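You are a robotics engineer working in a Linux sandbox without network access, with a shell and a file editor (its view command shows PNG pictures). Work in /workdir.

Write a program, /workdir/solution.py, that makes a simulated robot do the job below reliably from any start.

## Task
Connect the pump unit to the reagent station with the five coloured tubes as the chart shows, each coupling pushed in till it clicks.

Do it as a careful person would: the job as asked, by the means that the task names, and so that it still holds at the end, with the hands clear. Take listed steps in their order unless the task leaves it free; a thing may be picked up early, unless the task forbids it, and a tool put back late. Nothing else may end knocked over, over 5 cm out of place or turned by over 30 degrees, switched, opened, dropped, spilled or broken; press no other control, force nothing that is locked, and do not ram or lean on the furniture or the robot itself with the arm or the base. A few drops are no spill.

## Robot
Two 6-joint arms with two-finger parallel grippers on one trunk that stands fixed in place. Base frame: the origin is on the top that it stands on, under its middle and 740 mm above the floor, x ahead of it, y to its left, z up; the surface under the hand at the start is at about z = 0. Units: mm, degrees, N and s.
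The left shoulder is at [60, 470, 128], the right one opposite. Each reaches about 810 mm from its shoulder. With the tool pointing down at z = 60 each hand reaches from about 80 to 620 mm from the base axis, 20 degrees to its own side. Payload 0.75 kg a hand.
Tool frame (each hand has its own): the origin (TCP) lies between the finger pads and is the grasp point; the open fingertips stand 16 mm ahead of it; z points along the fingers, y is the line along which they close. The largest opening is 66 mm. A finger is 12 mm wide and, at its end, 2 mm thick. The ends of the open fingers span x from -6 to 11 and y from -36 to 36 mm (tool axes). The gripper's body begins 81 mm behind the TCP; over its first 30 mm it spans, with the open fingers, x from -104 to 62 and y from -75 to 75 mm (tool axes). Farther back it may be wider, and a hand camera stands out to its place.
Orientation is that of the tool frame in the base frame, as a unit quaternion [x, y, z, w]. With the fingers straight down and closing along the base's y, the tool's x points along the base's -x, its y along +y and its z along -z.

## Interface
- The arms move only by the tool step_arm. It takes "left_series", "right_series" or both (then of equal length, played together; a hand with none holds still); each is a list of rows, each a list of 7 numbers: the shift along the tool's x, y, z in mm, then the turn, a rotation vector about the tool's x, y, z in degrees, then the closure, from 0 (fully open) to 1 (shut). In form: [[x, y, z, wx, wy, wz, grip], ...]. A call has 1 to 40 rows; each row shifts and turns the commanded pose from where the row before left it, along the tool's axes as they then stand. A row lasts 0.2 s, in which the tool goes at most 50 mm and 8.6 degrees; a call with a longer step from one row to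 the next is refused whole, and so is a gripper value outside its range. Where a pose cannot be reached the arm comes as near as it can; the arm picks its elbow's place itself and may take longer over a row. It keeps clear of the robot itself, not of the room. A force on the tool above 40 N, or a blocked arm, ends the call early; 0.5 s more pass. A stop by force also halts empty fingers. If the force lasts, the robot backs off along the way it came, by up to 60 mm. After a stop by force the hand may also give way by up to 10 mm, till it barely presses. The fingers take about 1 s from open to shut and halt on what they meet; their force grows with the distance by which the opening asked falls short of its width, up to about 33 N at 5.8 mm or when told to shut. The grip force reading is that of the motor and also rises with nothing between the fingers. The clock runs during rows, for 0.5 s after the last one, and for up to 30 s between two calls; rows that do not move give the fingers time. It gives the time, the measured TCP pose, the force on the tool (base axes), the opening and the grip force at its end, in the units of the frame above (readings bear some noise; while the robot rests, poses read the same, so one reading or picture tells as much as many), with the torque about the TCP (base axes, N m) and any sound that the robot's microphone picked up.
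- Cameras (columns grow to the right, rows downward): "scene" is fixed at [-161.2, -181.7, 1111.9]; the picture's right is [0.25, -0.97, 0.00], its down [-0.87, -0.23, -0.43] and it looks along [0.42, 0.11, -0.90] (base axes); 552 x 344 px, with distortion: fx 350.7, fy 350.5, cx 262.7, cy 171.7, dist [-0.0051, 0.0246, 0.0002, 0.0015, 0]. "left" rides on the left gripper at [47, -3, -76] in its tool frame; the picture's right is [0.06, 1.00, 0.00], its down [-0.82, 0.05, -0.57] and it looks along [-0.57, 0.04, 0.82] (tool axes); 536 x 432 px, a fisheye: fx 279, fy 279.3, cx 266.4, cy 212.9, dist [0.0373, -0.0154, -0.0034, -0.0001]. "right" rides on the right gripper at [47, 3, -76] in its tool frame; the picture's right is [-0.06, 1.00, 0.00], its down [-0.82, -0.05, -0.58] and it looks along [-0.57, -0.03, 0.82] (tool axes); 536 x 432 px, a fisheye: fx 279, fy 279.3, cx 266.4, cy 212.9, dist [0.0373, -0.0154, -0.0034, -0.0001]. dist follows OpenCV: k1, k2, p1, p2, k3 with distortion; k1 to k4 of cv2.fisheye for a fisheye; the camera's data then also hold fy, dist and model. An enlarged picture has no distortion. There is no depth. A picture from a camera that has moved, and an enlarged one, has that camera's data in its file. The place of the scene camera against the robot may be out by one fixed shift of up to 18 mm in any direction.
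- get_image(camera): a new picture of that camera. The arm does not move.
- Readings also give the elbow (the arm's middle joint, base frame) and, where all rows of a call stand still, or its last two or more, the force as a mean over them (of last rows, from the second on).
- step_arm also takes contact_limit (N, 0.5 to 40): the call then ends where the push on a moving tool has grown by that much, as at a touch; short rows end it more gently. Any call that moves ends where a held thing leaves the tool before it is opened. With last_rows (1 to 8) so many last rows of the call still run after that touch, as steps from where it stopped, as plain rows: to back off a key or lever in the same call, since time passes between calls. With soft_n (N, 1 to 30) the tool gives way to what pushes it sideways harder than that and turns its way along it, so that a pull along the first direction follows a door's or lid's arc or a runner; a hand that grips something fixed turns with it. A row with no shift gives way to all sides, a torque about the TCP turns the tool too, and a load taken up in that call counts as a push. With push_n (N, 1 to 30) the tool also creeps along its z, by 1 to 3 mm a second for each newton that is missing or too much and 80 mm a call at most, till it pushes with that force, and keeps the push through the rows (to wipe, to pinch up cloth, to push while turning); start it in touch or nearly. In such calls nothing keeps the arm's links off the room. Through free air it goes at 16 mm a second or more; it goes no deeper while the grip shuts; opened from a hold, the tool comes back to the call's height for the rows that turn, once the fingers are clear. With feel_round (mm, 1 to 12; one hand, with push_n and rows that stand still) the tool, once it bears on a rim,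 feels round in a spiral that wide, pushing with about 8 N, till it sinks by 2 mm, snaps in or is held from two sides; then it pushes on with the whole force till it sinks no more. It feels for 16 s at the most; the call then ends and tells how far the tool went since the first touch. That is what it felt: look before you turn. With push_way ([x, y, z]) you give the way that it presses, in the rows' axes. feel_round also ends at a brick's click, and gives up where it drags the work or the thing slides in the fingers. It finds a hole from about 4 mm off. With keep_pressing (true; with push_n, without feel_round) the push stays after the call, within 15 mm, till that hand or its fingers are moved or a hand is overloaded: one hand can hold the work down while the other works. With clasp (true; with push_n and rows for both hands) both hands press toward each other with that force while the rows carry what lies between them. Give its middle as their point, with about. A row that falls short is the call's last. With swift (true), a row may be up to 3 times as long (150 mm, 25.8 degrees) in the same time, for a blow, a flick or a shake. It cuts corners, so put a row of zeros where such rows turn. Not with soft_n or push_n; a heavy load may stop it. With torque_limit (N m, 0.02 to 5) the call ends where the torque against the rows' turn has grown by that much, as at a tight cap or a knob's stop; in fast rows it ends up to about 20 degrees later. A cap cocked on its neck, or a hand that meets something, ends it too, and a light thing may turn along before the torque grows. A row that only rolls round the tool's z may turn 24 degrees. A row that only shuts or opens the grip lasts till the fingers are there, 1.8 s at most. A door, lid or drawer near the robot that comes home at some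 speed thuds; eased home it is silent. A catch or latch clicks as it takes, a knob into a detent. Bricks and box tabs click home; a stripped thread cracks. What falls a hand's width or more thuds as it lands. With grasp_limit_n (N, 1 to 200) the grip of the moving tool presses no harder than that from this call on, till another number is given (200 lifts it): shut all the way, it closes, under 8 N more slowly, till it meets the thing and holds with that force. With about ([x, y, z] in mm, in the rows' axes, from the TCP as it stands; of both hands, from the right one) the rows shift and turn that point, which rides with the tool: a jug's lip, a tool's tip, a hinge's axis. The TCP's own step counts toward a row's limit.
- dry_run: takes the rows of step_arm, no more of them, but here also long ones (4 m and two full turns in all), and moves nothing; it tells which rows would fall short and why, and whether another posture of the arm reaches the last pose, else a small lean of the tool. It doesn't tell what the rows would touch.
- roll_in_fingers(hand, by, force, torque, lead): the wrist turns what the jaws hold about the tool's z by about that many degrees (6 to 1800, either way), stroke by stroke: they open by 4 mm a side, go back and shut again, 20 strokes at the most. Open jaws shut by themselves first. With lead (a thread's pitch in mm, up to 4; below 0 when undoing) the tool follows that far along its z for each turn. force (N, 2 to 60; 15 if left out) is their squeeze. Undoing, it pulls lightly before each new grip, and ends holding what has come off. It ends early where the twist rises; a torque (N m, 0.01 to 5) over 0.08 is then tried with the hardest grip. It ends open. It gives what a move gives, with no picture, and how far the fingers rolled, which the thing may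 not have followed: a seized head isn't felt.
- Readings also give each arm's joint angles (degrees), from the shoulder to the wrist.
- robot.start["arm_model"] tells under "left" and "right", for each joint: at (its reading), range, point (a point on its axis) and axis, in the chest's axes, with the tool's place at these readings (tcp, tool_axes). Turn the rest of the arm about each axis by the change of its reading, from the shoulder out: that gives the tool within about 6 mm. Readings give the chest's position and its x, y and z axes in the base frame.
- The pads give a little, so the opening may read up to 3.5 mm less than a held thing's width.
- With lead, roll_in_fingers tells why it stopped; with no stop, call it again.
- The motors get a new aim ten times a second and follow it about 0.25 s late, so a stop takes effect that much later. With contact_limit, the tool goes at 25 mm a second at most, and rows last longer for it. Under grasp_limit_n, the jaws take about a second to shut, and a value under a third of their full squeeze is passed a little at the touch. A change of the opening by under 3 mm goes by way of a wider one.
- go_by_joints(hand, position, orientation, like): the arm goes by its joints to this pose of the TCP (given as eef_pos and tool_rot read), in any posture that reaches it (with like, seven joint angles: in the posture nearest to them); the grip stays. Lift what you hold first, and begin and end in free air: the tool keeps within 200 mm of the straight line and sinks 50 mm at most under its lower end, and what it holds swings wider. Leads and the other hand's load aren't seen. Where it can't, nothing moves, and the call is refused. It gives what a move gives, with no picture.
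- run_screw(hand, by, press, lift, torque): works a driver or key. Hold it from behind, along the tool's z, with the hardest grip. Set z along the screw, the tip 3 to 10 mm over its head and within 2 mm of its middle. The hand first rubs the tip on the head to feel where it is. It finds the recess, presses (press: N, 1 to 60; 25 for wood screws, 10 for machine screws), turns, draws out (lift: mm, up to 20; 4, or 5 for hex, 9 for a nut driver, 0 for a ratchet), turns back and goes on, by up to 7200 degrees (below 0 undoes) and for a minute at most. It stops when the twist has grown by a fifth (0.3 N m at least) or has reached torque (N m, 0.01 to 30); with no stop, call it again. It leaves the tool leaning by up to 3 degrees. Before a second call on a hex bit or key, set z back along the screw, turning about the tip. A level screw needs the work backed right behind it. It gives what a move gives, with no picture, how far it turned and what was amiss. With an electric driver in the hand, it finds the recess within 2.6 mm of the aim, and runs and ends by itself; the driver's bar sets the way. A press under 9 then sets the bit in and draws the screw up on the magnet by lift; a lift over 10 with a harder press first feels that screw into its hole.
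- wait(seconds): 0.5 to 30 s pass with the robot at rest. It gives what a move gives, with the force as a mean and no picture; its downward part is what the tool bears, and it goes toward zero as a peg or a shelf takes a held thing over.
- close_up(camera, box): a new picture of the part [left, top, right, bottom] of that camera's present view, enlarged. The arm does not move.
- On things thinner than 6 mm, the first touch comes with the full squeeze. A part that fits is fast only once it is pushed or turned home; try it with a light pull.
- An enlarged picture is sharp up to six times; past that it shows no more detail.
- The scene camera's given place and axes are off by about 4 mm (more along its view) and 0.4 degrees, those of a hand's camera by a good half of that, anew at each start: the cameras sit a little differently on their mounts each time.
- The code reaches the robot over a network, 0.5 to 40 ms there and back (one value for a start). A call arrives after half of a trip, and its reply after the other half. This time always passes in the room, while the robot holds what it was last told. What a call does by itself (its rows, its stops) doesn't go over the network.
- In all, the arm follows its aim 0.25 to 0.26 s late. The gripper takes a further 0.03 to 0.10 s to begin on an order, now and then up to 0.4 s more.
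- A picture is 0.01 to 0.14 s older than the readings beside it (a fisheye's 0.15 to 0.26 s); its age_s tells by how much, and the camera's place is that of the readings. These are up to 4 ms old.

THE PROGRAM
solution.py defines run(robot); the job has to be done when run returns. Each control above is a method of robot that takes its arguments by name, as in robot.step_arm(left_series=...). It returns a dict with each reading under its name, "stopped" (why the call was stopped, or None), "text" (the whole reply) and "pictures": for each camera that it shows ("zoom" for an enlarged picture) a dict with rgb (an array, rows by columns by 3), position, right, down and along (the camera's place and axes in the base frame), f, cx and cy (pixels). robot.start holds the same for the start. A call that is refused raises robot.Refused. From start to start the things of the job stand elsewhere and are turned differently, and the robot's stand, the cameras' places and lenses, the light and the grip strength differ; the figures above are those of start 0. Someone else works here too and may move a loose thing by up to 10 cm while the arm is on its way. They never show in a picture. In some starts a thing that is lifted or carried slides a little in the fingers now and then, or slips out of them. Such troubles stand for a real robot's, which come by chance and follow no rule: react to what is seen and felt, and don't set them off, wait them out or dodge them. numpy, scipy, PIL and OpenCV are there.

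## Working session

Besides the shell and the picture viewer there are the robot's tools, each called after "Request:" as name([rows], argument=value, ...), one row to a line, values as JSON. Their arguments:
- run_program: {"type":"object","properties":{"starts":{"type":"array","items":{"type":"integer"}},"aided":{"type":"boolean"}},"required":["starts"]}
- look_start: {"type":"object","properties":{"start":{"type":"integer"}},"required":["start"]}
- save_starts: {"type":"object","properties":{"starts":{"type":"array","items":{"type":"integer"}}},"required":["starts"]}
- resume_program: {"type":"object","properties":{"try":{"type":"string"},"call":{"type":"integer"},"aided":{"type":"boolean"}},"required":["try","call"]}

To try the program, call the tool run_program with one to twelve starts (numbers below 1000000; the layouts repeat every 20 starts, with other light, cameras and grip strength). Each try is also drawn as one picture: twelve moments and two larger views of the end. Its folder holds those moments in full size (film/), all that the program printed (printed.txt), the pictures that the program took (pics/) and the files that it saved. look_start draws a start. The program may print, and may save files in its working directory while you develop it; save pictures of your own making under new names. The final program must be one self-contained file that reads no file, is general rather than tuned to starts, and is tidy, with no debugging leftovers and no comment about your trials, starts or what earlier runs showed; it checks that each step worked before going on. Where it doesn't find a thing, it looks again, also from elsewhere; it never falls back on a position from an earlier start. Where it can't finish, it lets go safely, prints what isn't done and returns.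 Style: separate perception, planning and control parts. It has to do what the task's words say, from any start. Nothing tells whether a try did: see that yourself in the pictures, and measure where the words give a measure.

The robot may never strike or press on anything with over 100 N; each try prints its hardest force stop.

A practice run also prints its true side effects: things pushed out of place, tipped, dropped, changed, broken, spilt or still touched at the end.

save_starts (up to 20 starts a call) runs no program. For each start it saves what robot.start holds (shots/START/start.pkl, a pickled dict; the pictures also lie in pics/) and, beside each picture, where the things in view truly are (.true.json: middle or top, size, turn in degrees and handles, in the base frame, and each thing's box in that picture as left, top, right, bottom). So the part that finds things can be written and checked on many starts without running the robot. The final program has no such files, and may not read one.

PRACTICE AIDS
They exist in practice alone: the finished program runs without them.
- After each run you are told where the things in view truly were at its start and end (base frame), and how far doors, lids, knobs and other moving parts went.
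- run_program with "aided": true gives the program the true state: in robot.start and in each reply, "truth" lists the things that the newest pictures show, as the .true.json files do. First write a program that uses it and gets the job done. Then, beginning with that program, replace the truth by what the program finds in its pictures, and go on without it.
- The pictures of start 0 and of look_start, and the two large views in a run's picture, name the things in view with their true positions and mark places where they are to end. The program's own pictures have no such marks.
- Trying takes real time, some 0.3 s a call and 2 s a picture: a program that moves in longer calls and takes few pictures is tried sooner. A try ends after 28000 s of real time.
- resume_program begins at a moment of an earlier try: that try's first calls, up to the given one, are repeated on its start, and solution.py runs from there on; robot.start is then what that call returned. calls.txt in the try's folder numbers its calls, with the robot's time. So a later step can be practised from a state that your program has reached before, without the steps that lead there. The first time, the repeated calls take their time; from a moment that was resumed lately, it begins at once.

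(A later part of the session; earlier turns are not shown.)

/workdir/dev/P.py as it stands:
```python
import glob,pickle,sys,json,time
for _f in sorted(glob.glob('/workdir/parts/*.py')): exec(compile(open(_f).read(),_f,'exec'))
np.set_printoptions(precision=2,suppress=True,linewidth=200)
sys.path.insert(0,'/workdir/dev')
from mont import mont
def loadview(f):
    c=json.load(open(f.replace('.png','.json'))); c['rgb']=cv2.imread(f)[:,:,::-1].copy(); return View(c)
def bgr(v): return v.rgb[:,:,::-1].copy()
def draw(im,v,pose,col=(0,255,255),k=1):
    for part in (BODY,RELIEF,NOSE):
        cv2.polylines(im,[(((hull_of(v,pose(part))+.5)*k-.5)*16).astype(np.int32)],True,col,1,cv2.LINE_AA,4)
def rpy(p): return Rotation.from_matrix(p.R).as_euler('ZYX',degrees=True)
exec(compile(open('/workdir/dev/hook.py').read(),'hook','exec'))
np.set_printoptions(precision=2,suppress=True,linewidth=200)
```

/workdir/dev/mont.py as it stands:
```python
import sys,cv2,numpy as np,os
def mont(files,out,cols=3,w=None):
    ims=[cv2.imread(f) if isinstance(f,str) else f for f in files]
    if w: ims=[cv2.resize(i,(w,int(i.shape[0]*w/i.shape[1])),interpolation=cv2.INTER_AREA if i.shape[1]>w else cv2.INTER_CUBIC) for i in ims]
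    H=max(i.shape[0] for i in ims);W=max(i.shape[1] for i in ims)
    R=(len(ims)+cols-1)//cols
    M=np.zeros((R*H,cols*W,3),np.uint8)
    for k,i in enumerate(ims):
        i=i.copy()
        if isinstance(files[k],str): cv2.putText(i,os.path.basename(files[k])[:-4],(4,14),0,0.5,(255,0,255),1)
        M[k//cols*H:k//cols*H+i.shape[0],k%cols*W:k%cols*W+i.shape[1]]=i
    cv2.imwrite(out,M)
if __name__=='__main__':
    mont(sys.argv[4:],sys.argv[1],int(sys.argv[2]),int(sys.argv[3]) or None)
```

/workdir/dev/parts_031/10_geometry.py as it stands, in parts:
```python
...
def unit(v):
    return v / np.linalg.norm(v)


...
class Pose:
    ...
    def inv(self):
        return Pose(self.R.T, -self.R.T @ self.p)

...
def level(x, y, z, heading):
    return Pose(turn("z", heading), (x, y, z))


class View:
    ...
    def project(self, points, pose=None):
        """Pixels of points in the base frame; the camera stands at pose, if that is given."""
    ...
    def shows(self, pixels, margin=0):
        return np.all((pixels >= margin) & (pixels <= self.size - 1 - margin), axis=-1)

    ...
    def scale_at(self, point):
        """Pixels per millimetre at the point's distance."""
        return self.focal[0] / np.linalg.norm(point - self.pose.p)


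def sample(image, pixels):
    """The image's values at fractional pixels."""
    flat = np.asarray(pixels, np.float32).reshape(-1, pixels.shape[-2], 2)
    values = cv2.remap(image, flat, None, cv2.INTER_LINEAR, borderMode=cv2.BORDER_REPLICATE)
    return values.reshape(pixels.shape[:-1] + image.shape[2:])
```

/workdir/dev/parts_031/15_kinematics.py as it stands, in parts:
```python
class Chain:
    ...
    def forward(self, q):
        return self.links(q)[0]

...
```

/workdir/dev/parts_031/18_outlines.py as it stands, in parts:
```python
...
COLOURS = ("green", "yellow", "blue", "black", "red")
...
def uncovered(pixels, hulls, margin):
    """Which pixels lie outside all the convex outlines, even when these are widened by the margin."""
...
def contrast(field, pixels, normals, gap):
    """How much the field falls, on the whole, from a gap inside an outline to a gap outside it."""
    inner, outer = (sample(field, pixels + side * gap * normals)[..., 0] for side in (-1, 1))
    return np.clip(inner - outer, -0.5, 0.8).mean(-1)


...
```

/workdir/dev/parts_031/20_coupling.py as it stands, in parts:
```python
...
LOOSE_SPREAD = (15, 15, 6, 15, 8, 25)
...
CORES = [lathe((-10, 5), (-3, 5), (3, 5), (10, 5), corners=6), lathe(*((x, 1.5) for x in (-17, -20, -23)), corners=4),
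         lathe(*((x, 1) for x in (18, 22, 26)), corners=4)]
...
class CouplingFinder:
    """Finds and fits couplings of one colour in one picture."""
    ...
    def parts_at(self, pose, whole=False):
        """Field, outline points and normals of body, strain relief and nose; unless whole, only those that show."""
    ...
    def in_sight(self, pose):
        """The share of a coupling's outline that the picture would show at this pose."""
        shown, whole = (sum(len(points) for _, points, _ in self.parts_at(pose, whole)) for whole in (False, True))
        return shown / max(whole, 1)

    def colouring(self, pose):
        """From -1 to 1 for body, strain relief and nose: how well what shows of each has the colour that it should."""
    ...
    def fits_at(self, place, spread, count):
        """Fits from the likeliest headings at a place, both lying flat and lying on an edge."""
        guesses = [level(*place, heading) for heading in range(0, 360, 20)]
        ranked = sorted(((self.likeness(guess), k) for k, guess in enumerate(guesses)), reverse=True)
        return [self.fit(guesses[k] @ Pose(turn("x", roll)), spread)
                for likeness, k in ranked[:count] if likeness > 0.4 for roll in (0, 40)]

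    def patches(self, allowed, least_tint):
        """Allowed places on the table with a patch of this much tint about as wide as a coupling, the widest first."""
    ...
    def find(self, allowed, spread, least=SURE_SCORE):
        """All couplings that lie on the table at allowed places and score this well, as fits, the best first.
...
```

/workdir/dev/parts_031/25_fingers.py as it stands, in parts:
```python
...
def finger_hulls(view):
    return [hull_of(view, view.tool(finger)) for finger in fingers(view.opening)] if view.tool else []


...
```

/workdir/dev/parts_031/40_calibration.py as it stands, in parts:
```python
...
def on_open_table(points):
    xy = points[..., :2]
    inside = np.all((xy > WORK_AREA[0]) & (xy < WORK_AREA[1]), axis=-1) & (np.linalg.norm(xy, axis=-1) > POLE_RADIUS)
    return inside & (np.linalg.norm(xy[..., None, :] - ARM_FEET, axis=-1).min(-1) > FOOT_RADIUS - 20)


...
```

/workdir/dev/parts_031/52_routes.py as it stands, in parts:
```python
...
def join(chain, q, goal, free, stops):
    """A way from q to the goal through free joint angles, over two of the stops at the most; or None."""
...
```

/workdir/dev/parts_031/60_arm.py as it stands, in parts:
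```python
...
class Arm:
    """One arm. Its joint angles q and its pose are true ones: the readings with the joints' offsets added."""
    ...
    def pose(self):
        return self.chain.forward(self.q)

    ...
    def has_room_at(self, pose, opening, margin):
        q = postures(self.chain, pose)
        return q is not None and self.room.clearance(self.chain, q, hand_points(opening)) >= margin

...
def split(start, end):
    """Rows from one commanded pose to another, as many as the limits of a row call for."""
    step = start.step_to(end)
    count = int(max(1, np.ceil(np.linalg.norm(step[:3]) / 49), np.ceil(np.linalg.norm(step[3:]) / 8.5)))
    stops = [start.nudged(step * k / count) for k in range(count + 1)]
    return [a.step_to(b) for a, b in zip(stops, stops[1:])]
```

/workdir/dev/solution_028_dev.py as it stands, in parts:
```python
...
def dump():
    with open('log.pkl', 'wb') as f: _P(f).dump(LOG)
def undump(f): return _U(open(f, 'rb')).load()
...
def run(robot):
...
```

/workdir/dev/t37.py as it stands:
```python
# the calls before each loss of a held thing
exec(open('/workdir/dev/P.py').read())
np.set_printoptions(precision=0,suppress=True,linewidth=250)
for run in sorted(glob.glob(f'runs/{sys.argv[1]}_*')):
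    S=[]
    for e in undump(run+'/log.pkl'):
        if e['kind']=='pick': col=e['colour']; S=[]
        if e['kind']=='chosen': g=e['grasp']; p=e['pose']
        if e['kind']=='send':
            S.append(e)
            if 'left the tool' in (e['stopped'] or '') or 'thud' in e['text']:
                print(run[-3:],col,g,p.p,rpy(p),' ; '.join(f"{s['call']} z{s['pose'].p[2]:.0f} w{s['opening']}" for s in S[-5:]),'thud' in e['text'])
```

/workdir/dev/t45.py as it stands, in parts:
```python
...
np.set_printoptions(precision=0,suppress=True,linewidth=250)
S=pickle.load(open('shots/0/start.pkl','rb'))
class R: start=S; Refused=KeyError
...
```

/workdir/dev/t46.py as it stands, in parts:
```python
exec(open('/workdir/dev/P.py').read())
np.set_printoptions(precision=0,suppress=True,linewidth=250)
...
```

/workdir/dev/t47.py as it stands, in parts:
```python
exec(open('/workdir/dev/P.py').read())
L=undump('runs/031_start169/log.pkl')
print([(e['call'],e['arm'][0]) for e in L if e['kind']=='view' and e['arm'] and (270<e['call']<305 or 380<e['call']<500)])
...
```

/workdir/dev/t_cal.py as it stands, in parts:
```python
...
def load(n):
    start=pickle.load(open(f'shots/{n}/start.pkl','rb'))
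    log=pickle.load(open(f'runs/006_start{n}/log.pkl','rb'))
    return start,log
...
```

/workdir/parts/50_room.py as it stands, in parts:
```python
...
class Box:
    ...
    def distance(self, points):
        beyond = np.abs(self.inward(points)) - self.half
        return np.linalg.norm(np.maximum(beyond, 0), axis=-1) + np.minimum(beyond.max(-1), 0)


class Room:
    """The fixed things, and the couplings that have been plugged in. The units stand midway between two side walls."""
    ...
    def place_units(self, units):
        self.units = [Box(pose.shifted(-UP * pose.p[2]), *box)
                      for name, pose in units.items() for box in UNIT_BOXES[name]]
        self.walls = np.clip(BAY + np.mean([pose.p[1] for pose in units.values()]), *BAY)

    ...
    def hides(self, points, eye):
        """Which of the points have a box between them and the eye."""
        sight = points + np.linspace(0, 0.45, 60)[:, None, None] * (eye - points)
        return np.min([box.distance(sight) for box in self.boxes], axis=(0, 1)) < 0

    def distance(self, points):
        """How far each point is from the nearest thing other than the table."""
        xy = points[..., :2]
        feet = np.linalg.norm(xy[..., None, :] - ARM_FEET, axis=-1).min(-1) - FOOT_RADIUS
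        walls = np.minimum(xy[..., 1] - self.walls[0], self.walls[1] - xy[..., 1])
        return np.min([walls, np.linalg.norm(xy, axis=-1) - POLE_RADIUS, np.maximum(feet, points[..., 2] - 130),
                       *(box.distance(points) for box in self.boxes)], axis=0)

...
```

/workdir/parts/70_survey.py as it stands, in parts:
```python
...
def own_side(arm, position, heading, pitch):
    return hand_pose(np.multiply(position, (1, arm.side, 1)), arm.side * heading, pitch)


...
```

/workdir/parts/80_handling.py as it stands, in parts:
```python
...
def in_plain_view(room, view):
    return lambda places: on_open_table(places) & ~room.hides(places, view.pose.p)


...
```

View /workdir/v/a.png

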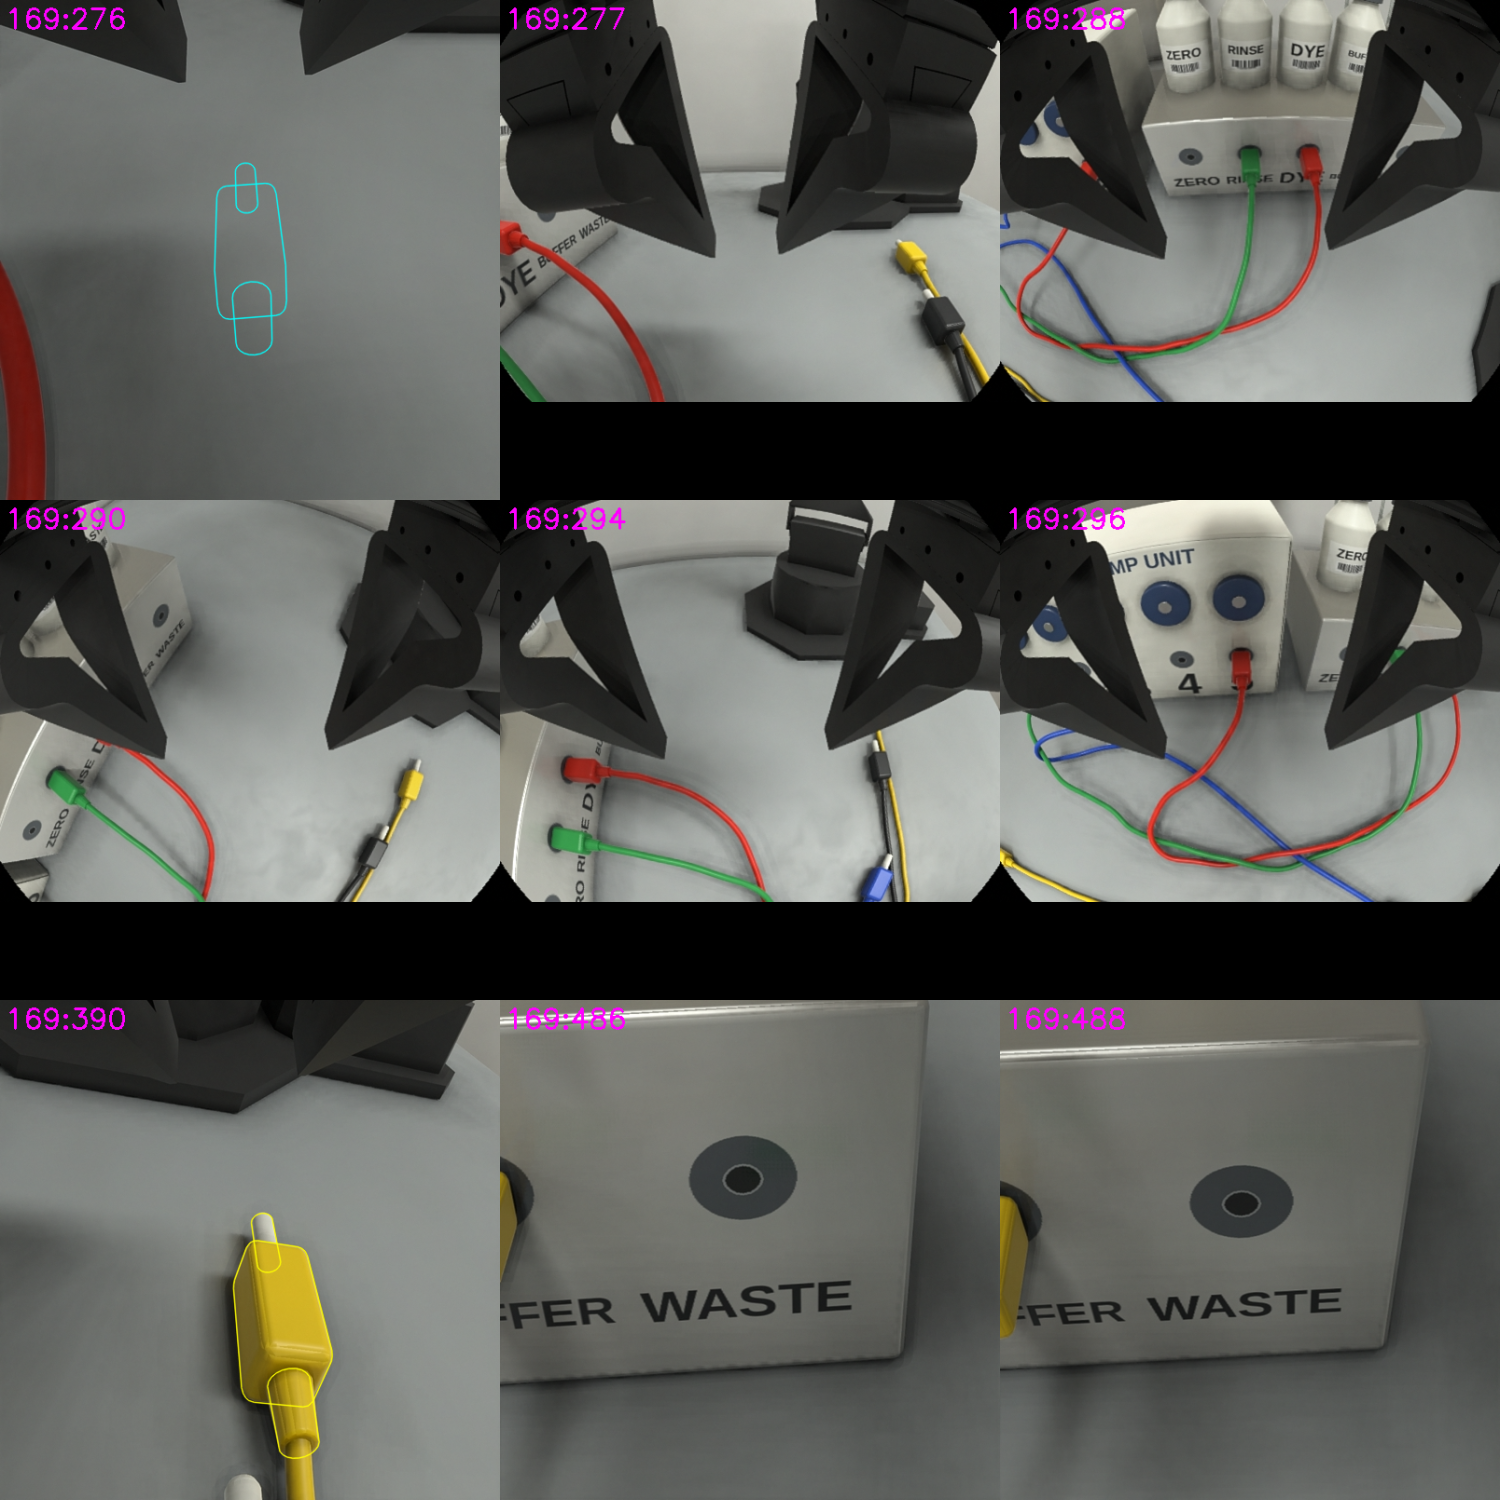

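```bash
cd /workdir; cat > dev/t48.py <<'E'
exec(open('/workdir/dev/P.py').read())
L=undump('runs/031_start169/log.pkl'); out=[]
for e in L:
    if e['kind']=='view' and e['call'] in (277,290,294):
        v=e['view']; F=CouplingFinder(v,'black'); print(e['call'])
        fits=[]
        for lt in (0.9,0.45,1.3):
            P=[p for p in F.patches(on_open_table,lt) if np.linalg.norm(p[:2]-(45,-225))<50]
            print(' tint',lt,np.round(P[:4]).tolist())
            for p in P[:2]: fits+=F.fits_at(p,LOOSE_SPREAD,3)
        fits.sort(key=lambda f:-f.score)
        for f in fits[:3]: print('   ',round(f.score,2),f.pose.p,round(f.pose.heading),f.shown,f.found,F.colouring(f.pose),round(F.in_sight(f.pose),2))
        if fits:
            p=v.project(fits[0].pose.p[None])[0]; k=5; im=cv2.resize(bgr(v),None,fx=k,fy=k,interpolation=cv2.INTER_CUBIC); draw(im,v,fits[0].pose,k=k)
            out.append(cv2.getRectSubPix(im,(500,500),tuple(map(float,p*k))))
cv2.imwrite('v/a.png',np.hstack(out))
E
python3 dev/t48.py
```

```text
277
 tint 0.9 [[42.0, -230.0, 8.0], [48.0, -224.0, 8.0], [48.0, -208.0, 8.0], [48.0, -207.0, 8.0]]
 tint 0.45 [[45.0, -228.0, 8.0], [50.0, -223.0, 8.0], [51.0, -219.0, 8.0], [52.0, -215.0, 8.0]]
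 tint 1.3 [[49.0, -222.0, 8.0], [50.0, -221.0, 8.0], [49.0, -220.0, 8.0], [50.0, -220.0, 8.0]]
    0.72 [  38.72 -226.28    4.45] -94 [87 14 31] [80 14 10] [1. 1. 1.] 0.76
    0.71 [  38.79 -226.24    4.52] -94 [86 13 33] [79 13 11] [1. 1. 1.] 0.76
    0.7 [  38.86 -226.17    4.59] -94 [86 13 32] [77 13 11] [1. 1. 1.] 0.76
290
 tint 0.9 [[51.0, -221.0, 8.0], [50.0, -228.0, 8.0], [50.0, -232.0, 8.0], [51.0, -215.0, 8.0]]
 tint 0.45 [[48.0, -231.0, 8.0], [49.0, -230.0, 8.0], [47.0, -206.0, 8.0], [51.0, -224.0, 8.0]]
 tint 1.3 [[49.0, -229.0, 8.0], [49.0, -227.0, 8.0], [50.0, -225.0, 8.0], [50.0, -223.0, 8.0]]
    0.52 [  39.43 -231.49   -5.02] -130 [55 13 24] [21  9 24] [0.84 1.   1.  ] 0.83
    0.52 [  38.77 -231.39   -6.39] -130 [56 14 24] [22  9 24] [0.85 1.   1.  ] 0.83
    0.49 [  55.08 -220.39   16.3 ] -92 [71 26 64] [49 11 22] [1.   1.   0.14] 1.0
294
 tint 0.9 [[44.0, -227.0, 8.0], [51.0, -215.0, 8.0], [48.0, -209.0, 8.0], [49.0, -210.0, 8.0]]
 tint 0.45 [[45.0, -225.0, 8.0], [45.0, -221.0, 8.0], [47.0, -202.0, 8.0], [47.0, -193.0, 8.0]]
 tint 1.3 [[49.0, -226.0, 8.0], [49.0, -221.0, 8.0], [49.0, -220.0, 8.0], [49.0, -217.0, 8.0]]
    0.67 [  47.6  -218.89   15.28] -103 [63 23 27] [42 14 27] [1. 1. 1.] 0.78
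    0.66 [  48.02 -218.6    15.96] -103 [63 23 26] [42 13 26] [1. 1. 1.] 0.78
    0.66 [  47.91 -218.62   15.81] -103 [63 22 26] [41 13 26] [1. 1. 1.] 0.78
```

View /workdir/v/a.png

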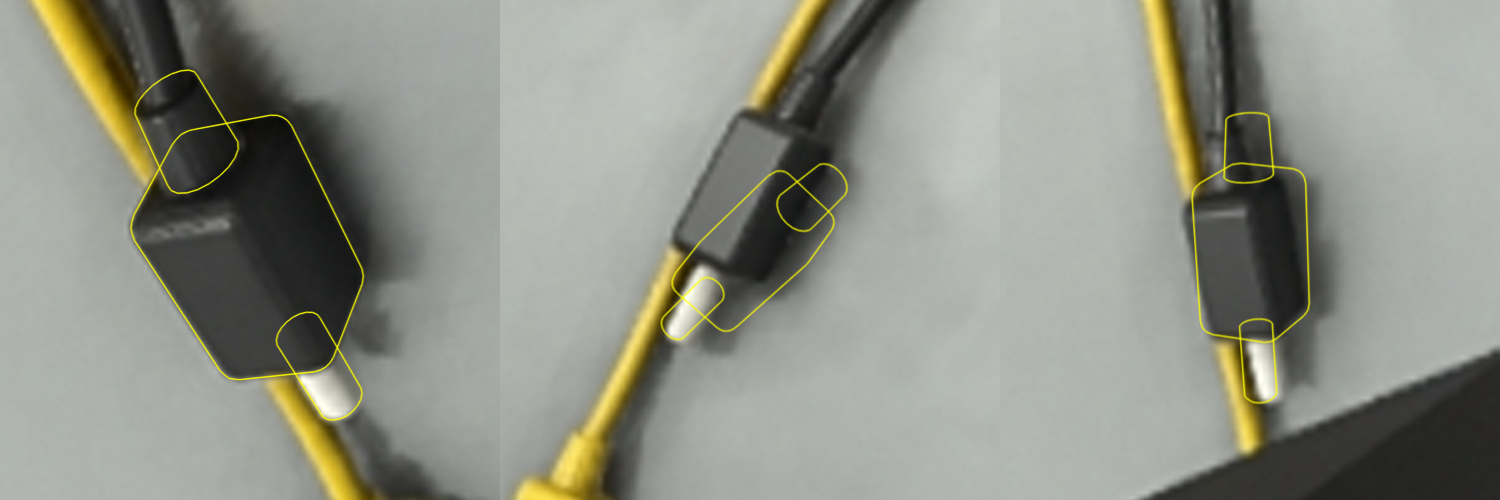

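```bash
cd /workdir; grep -c "no way to grasp" runs/0[12]*/printed.txt runs/03*/printed.txt | grep -v ":0"; echo; grep -c "was not found" runs/0[12]*/printed.txt runs/03*/printed.txt | grep -v ":0"; echo; grep -c "not to be seen" runs/02[3-9]*/printed.txt runs/03*/printed.txt | grep -v ":0"; ls dev | tr '\n' ' '; for s in 165 172 175; do python3 dev/story.py runs/031_start$s | grep -i "held\|slip" | cut -c1-200; done; python3 dev/t37.py 031 | cut -c1-220
```

```text
runs/016_start12/printed.txt:1
runs/031_start169/printed.txt:4

runs/023_start112/printed.txt:6
runs/023_start113/printed.txt:4
runs/031_start169/printed.txt:1

runs/023_start103/printed.txt:1
runs/023_start113/printed.txt:1
runs/025_start120/printed.txt:1
runs/025_start132/printed.txt:1
runs/028_start148/printed.txt:1
runs/028_start149/printed.txt:1
runs/031_start169/printed.txt:2
P.py an1.py base.py build.sh cal.pkl cal.py cal2.py dims.py e1.py e2.py e3.py exp.py expdata.py fing.pkl fing.py geo.py hook.py hook_old_tail.txt inject.py judge.py kin0.py last.py lean.pkl main.py mk2.py mkexp.py mkset.py mont.py parts_016 parts_017 parts_018 parts_023 parts_025 parts_028 parts_031 pick.py replay.py run.py set16.pkl sim.py solution_028_dev.py state.py state.sh steps.py story.py survey.pkl t1.py t10.py t11.py t12.py t13.py t14.py t15.py t16.py t17.py t18.py t19.py t2.py t20.py t21.py t22.py t23.py t24.py t25.py t26.py t27.py t28.py t29.py t3.py t30.py t31.py t32.py t33.py t34.py t35.py t36.py t37.py t4.py t40.py t41.py t42.py t43.py t44.py t45.py t46.py t47.py t48.py t5.py t6.py t7.py t8.py t9.py t_cal.py t_fing.py t_route.py x1.py x2.py x3.py x4.py x5.py x6.py x7.py x8.py #39 r red [405 -322 -78] -> [401 -320 5 / -79 1 0] (15, 20, 0, 15, -21) shift !49 stopped in row 3 (right hand): the held thing left the tool;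 the commanded pose 
#285 r green [132 -256 -85] -> [133 -256 7 / -85 -0 1] (38, -10, 0, 25, -1) D w15.0 !297 stopped in row 13 (right hand): the held thing left the tool; the commanded pose
#319 r green [239 -218 -38] -> [232 -212 32 / -39 -18 -17] (38, 0, 0, 25, -1) D !329 stopped in row 5 (right hand): the held thing left the tool; the commanded pose 
#156 r black [409 -413 -81] -> [407 -412 5 / -81 -2 0] (38, 20, 0, 25, -1) D !166 stopped in row 5 (right hand): the held thing left the tool; the commanded pose 
165 red (15, 20, 0, 15, -21) [ 401. -320.    5.] [-79.   1.   0.] 45 z27 w15.0 ; 46 z27 w15.1 ; 47 z27 w15.1 ; 48 z26 w14.4 ; 49 z40 w0.1 False
172 green (38, -10, 0, 25, -1) [ 133. -256.    7.] [-85.  -0.   1.] 293 z21 w25.1 ; 294 z21 w15.2 ; 295 z21 w15.0 ; 296 z76 w15.0 ; 297 z92 w0.1 False
172 green (38, 0, 0, 25, -1) [ 232. -212.   32.] [-39. -18. -17.] 324 z60 w24.8 ; 326 z60 w24.8 ; 327 z43 w24.8 ; 328 z42 w19.0 ; 329 z95 w4.9 False
175 black (38, 20, 0, 25, -1) [ 407. -412.    5.] [-81.  -2.   0.] 162 z23 w25.7 ; 163 z23 w25.1 ; 164 z23 w24.9 ; 165 z22 w19.0 ; 166 z60 w0.1 False
```

```bash
cd /workdir; nproc; cat > dev/t49.py <<'E'
exec(open('/workdir/dev/P.py').read())
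from multiprocessing import Pool
def truth(k):
    T={}
    for f in glob.glob(f'shots/{k}/**/*.true.json',recursive=True):
        t=json.load(open(f)); t=t['things'] if isinstance(t,dict) else t
        for x in t:
            if 'coupling' in x['name']: T[(x['name'].split()[0],x['middle'][1]>0)]=np.array(x['middle'])
    return T
def one(run):
    L=undump(run+'/log.pkl'); T=truth(int(run.split('start')[1])%20); job=[e for e in L if e['kind']=='job'][0]
    room=Room(); room.place_units(job['units']); out=[]
    class R: start=pickle.load(open('shots/0/start.pkl','rb')); Refused=KeyError
    CouplingFinder.is_credible=lambda s,f: f.pose.p[2]<40
    for e in L:
        if e['kind']=='view' and e['arm'] and e['call']<29:
            v=e['view']; i=int(e['arm']=='right'); a=Arm(R,e['arm'],room)
            v.tool=a.chain.forward(v.angles+job['offsets'][i]); v.pose=v.tool@job['camera'][i]@v.in_lens
            for c in COLOURS:
                F=CouplingFinder(v,c)
                for f in F.find(in_plain_view(room,v),LOOSE_SPREAD,0.55):
                    d=min([np.linalg.norm(p[:2]-f.pose.p[:2]) for k,p in T.items() if k[0]==c],default=999)
                    fld,pts,nrm=F.parts_at(f.pose)[2]
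                    con=float(contrast(fld,v.project(f.pose(pts)),nrm,1.6*v.scale_at(f.pose.p))) if len(pts) else 0
                    core=v.project(f.pose(CORES[2])); ring=v.project(f.pose(CORES[2]*(1,7,0)))
                    out.append((run,e['call'],c,f.score,d,f.found[2],f.support[2],con))
    return out
if __name__=='__main__':
    with Pool(4) as p: R=sum(p.map(one,sorted(glob.glob('runs/028_*')+glob.glob('runs/031_*'))),[])
    pickle.dump(R,open('dev/weak.pkl','wb'))
E
cat > dev/t50.py <<'E'
import pickle,numpy as np
R=pickle.load(open('/workdir/dev/weak.pkl','rb'))
for black in (False,True):
    X=np.array([r[3:] for r in R if (r[2]=='black')==black],float); true=X[:,1]<30
    for lo,hi in ((.55,.65),(.65,.75),(.75,1.1)):
        m=(X[:,0]>lo)&(X[:,0]<=hi); cred=(X[:,2]>=10)&(X[:,3]>.5)
        s=f'black={black} {lo}-{hi}: true {(m&true).sum()} false {(m&~true).sum()}'
        if black:
            s+=f' | edges: {(m&true&cred).sum()} {(m&~true&cred).sum()}'
            for t in (.2,.3,.4,.5): c=X[:,4]>t; s+=f' | con>{t}: {(m&true&c).sum()} {(m&~true&c).sum()}'
        print(s)
E
timeout 570 python3 dev/t49.py && python3 dev/t50.py
```

```text
2multiprocessing.pool.RemoteTraceback: 
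"""
Traceback (most recent call last):
  File "/workdir/dev/t49.py", line 11, in one
    L=undump(run+'/log.pkl'); T=truth(int(run.split('start')[1])%20); job=[e for e in L if e['kind']=='job'][0]
                                ~~~~~^^^^^^^^^^^^^^^^^^^^^^^^^^^^^^^
  File "/workdir/dev/t49.py", line 8, in truth
    if 'coupling' in x['name']: T[(x['name'].split()[0],x['middle'][1]>0)]=np.array(x['middle'])
                                                                                    ~^^^^^^^^^^
KeyError: 'middle'
"""

The above exception was the direct cause of the following exception:

Traceback (most recent call last):
  File "/workdir/dev/t49.py", line 29, in <module>
    with Pool(4) as p: R=sum(p.map(one,sorted(glob.glob('runs/028_*')+glob.glob('runs/031_*'))),[])
                             ~~~~~^^^^^^^^^^^^^^^^^^^^^^^^^^^^^^^^^^^^^^^^^^^^^^^^^^^^^^^^^^^^^
KeyError: 'middle'
```

```bash
cd /workdir; f=$(find shots/0 -name '*scene*.true.json' | head -1); head -c 500 $f
```

```text
{"time_s": 0.0, "things": [{"name": "blue tube", "centre": [233.0, -37.0, 4.0], "corners": [[181.0, 217.0, 8.0], [181.0, 217.0, 8.0], [266.0, -297.0, 8.0], [266.0, -297.0, 8.0]], "top_z": 8.0, "box": [173, 194, 329, 214]}, {"name": "blue coupling", "centre": [172.0, 240.0, 8.0], "size": [16.0, 16.0, 52.0], "yaw": -78.0, "tilt": 90, "foot_top_z": [0.0, 16.0], "box": [158, 198, 174, 204]}, {"name": "blue coupling", "centre": [272.0, -320.0, 8.0], "size": [16.0, 16.0, 52.0], "yaw": -178.0, "tilt": 
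```

```bash
cd /workdir; sed -i "s/x\['middle'\]/x['centre']/g; s/Pool(4)/Pool(2)/" dev/t49.py; OMP_NUM_THREADS=1 timeout 575 python3 dev/t49.py && python3 dev/t50.py
```

```text
black=False 0.55-0.65: true 11 false 3
black=False 0.65-0.75: true 38 false 1
black=False 0.75-1.1: true 450 false 30
black=True 0.55-0.65: true 25 false 114 | edges: 15 66 | con>0.2: 14 83 | con>0.3: 12 76 | con>0.4: 11 66 | con>0.5: 9 37
black=True 0.65-0.75: true 26 false 52 | edges: 19 45 | con>0.2: 21 47 | con>0.3: 21 46 | con>0.4: 21 42 | con>0.5: 19 26
black=True 0.75-1.1: true 148 false 12 | edges: 124 7 | con>0.2: 122 7 | con>0.3: 121 7 | con>0.4: 117 7 | con>0.5: 110 5
```

```bash
cd /workdir; cat > dev/t51.py <<'E'
exec(open('/workdir/dev/P.py').read())
R=pickle.load(open('dev/weak.pkl','rb'))
bad=[r for r in R if r[2]=='black' and r[3]>0.65 and r[4]>30 and r[5]>=10 and r[6]>.5]
out=[]; seen=set()
for r in bad[::2]:
    run,call=r[:2]
    if (run,call) in seen: continue
    seen.add((run,call))
    L=undump(run+'/log.pkl'); job=[e for e in L if e['kind']=='job'][0]; room=Room(); room.place_units(job['units'])
    class Rb: start=pickle.load(open('shots/0/start.pkl','rb')); Refused=KeyError
    e=[e for e in L if e['kind']=='view' and e['call']==call][0]; v=e['view']; i=int(e['arm']=='right'); a=Arm(Rb,e['arm'],room)
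    v.tool=a.chain.forward(v.angles+job['offsets'][i]); v.pose=v.tool@job['camera'][i]@v.in_lens
    F=CouplingFinder(v,'black'); fits=F.find(in_plain_view(room,v),LOOSE_SPREAD,0.55)
    f=min(fits,key=lambda f:abs(f.score-r[3])); p=v.project(f.pose.p[None])[0]; k=3
    im=cv2.resize(bgr(v),None,fx=k,fy=k,interpolation=cv2.INTER_CUBIC); draw(im,v,f.pose,k=k); im=cv2.getRectSubPix(im,(240,240),tuple(map(float,p*k)))
    cv2.putText(im,f'{f.score:.2f} {f.pose.p.round().astype(int)}',(2,14),0,0.5,(255,0,255),1); out.append(im)
    if len(out)==20: break
mont(out,'v/a.png',5,240)
E
python3 dev/t51.py
```

```text
(no output)
```

View /workdir/v/a.png

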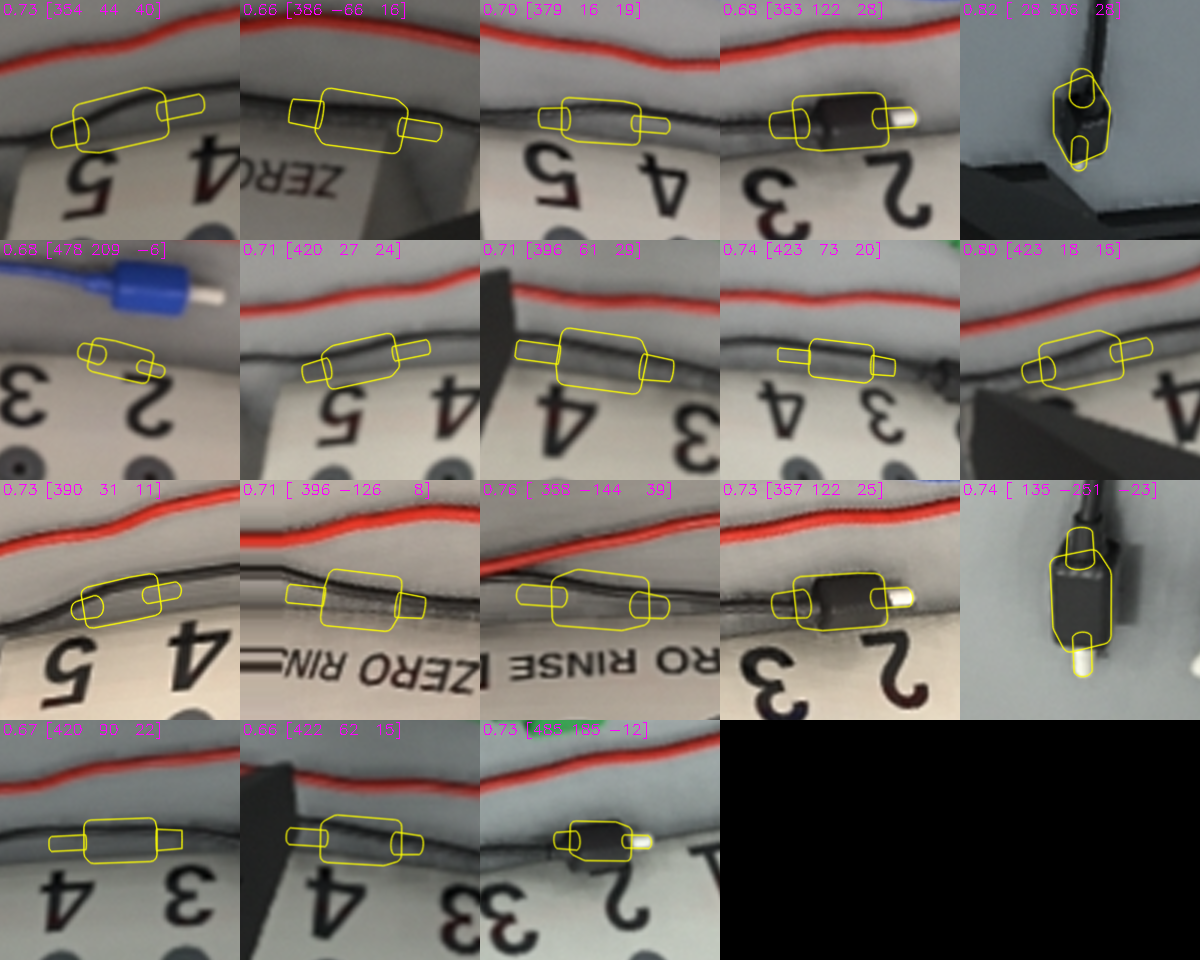

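```bash
cd /workdir; python3 - <<'E'
s=open('dev/t49.py').read()
s=s.replace("for c in COLOURS:","for c in ['black']:")
s=s.replace("""                    core=v.project(f.pose(CORES[2])); ring=v.project(f.pose(CORES[2]*(1,7,0)))
                    out.append((run,e['call'],c,f.score,d,f.found[2],f.support[2],con))""",
"""                    core=sample(F.white,v.project(f.pose(CORES[2])))[:,1]
                    a=np.linspace(0,2*np.pi,24,endpoint=False); rs=[]
                    for rad in (8,14):
                        ring=sample(F.white,v.project(f.pose(np.array([21,0,0.]))+rad*np.c_[np.cos(a),np.sin(a),0*a]))[:,1]
                        rs+=[np.percentile(core,75)/np.median(ring),np.percentile(core,75)/np.percentile(ring,75)]
                    d=min([np.linalg.norm(np.cross(p-v.pose.p,unit(f.pose.p-v.pose.p))) for k,p in T.items() if k[0]==c],default=999)
                    out.append((run,e['call'],c,f.score,d,f.found[2],f.support[2],*rs))""")
open('dev/t49.py','w').write(s)
E
cat > dev/t50.py <<'E'
import pickle,numpy as np
R=pickle.load(open('/workdir/dev/weak.pkl','rb'))
X=np.array([r[3:] for r in R],float); true=X[:,1]<16
for lo,hi in ((.55,.65),(.65,.75),(.75,1.1)):
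    m=(X[:,0]>lo)&(X[:,0]<=hi); cred=(X[:,2]>=10)&(X[:,3]>.5)
    print(f'{lo}-{hi}: true {(m&true).sum()} false {(m&~true).sum()} | edges: {(m&true&cred).sum()} {(m&~true&cred).sum()}')
    for k in range(4,8): print('   ',k,[(t,int((m&true&(X[:,k]>t)).sum()),int((m&~true&(X[:,k]>t)).sum())) for t in (1.0,1.1,1.2,1.3,1.4)])
E
OMP_NUM_THREADS=1 timeout 575 python3 dev/t49.py && python3 dev/t50.py
```

```text
0.55-0.65: true 25 false 114 | edges: 16 65
    4 [(1.0, 20, 101), (1.1, 16, 75), (1.2, 12, 45), (1.3, 11, 27), (1.4, 9, 19)]
    5 [(1.0, 13, 71), (1.1, 12, 29), (1.2, 9, 11), (1.3, 6, 9), (1.4, 5, 7)]
    6 [(1.0, 16, 91), (1.1, 15, 74), (1.2, 15, 56), (1.3, 11, 35), (1.4, 8, 21)]
    7 [(1.0, 11, 58), (1.1, 10, 37), (1.2, 6, 10), (1.3, 5, 5), (1.4, 2, 5)]
0.65-0.75: true 31 false 47 | edges: 22 42
    4 [(1.0, 25, 45), (1.1, 21, 41), (1.2, 21, 15), (1.3, 21, 6), (1.4, 19, 2)]
    5 [(1.0, 21, 44), (1.1, 20, 15), (1.2, 19, 3), (1.3, 16, 2), (1.4, 14, 2)]
    6 [(1.0, 21, 45), (1.1, 20, 38), (1.2, 20, 22), (1.3, 19, 13), (1.4, 16, 5)]
    7 [(1.0, 19, 37), (1.1, 19, 22), (1.2, 17, 7), (1.3, 16, 2), (1.4, 12, 2)]
0.75-1.1: true 154 false 6 | edges: 126 5
    4 [(1.0, 137, 6), (1.1, 127, 5), (1.2, 122, 2), (1.3, 118, 1), (1.4, 106, 0)]
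    5 [(1.0, 110, 5), (1.1, 103, 1), (1.2, 88, 0), (1.3, 77, 0), (1.4, 62, 0)]
    6 [(1.0, 109, 5), (1.1, 102, 5), (1.2, 96, 3), (1.3, 94, 1), (1.4, 78, 0)]
    7 [(1.0, 105, 5), (1.1, 95, 3), (1.2, 86, 0), (1.3, 80, 0), (1.4, 53, 0)]
```

```bash
cd /workdir; cat > dev/t52.py <<'E'
exec(open('/workdir/dev/P.py').read())
np.set_printoptions(precision=0,suppress=True,linewidth=250)
S=pickle.load(open('shots/0/start.pkl','rb'))
class R: start=S; Refused=KeyError
room=Room(); a=Arm(R,'right',room)
xs,ys=np.meshgrid(np.arange(-50,500,20.),-np.arange(-100,531,20.),indexing='ij'); P=np.stack([xs,ys,0*xs+8],-1).reshape(-1,3)
def cover(l):
    pose=own_side(a,(l[0],l[1],150),l[2],l[3])
    if not a.has_room_at(pose,66,-3): return None
    v=a.lens; v.pose=pose@a.camera; v.tool=pose; v.opening=66
    px=v.project(P); loc=v.pose.inv()(P)
    return v.shows(px,25)&uncovered(px,finger_hulls(v),12)&(np.linalg.norm(loc,axis=1)<400)&~room.hides(P,v.pose.p)&(np.linalg.norm(px-v.centre,axis=1)<290)
for face,py in ((310,110),(310,210),(460,160)):
    room.place_units({'pump':level(face,py,60,0),'station':level(face,py-320,60,0)})
    need=on_open_table(P)&(room.distance(P)>-12)
    Ls=[(face-120,150,0,0),(face-120,250,60,-15),(260,400,0,-20),(170,200,90,0),(200,150,0,-45),(face-120,0,0,0),(200,0,0,-45)]
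    C=[cover(l) for l in Ls]; print(face,py,[None if c is None else int((c&need).sum()) for c in C])
    n=sum(c.astype(int) for c in C if c is not None)
    print(' unseen',(need&(n==0)).sum(),'of',need.sum())
    if face==310 and py==110 or face==460:
        for row,nd in zip(n.reshape(xs.shape)[::-1],need.reshape(xs.shape)[::-1]): print('  '+''.join(str(k) if d else '.' for k,d in zip(row,nd)))
    cand=[(x,y,h,p) for x in (100,150,200) for y in (50,120,200) for h in (90,120,150,180) for p in (0,15,-15,-30)]
    sc=[(int((c&need&(n==0)).sum()),l) for l in cand for c in [cover(l)] if c is not None]; print(sorted(sc,reverse=True)[:5])
E
python3 dev/t52.py
```

```text
310 110 [190, 267, 215, 214, None, 149, None]
 unseen 317 of 826
  00000000000000000000000111111111
  00000000000000000000000111111111
  00000000000000000000000111111111
  00000000000000000000000111111111
  00000000100000000000000111111111
  00000000100000000000000111122110
  00000000100000000000000111222210
  00000000100000000000000112222210
  00000000100000000000000122222210
  01111112232233322200112222222111
  00111111232233322101112222333111
  10111111112234443112212233443111
  11222111102224454333124444433112
  21222222101335555454444444433322
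  22222222222235555554444444333322
  12222222222235555544444444333322
  12222222222225555544444443333322
  12222222222245555444443332222211
  10111122211123555333222211......
  0000000000012233222322221.......
  0000000000001122211121211.......
  0000000000001112211111111.......
  0000000000011112221111101.......
  0000...000011111221111110.......
  000.....00011111221111111.......
  000.....001111112211111111......
  0000...0000111112221111111100000
  00000000000011111221111000000000
[(79, (200, 50, 180, -15)), (77, (150, 50, 150, 15)), (76, (100, 120, 180, 15)), (76, (100, 50, 150, 0)), (71, (100, 120, 150, -15))]
310 210 [190, 288, 242, 214, None, 149, None]
 unseen 289 of 826
[(79, (200, 50, 180, -15)), (77, (150, 50, 150, 15)), (76, (100, 120, 180, 15)), (76, (100, 50, 150, 0)), (71, (100, 120, 150, -15))]
460 160 [187, 258, 237, 247, 330, 141, 271]
 unseen 103 of 826
  00000100000000000000012222222221
  00000100000000000000022222222222
  00111111232222211001222222222222
  00111111122222221012222222222222
  11211111102222232232222233332222
  11332211101234444342333333322221
  23333332222344555553234444422221
  24333223444454445653233344332211
  24333334444445555543223333332211
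  23333333444345555443223332211000
  13333333444344555423112211222000
  01222111233234555422112222222000
  01111111121114454322223322222001
  01111111121113344333332222222211
  00111111121113344333333222222211
  00111111111113334333333322222211
  00111111101113334333333332222211
  11211111101133334444333443322211
  11222221101134445333333333......
  2222222222223333444433333.......
  2222222222223333333333222.......
  2222222222223333333211222.......
  2222222222233333332111112.......
  2222...222233333332111111.......
  222.....22233333331111111.......
  122.....223333333211111100......
  1122...2222333332221111000000000
  00000000001122211121110000000000
[(24, (200, 50, 90, -30)), (22, (200, 50, 180, 0)), (21, (150, 50, 90, -30)), (21, (100, 200, 120, -15)), (20, (200, 50, 180, 15))]
```

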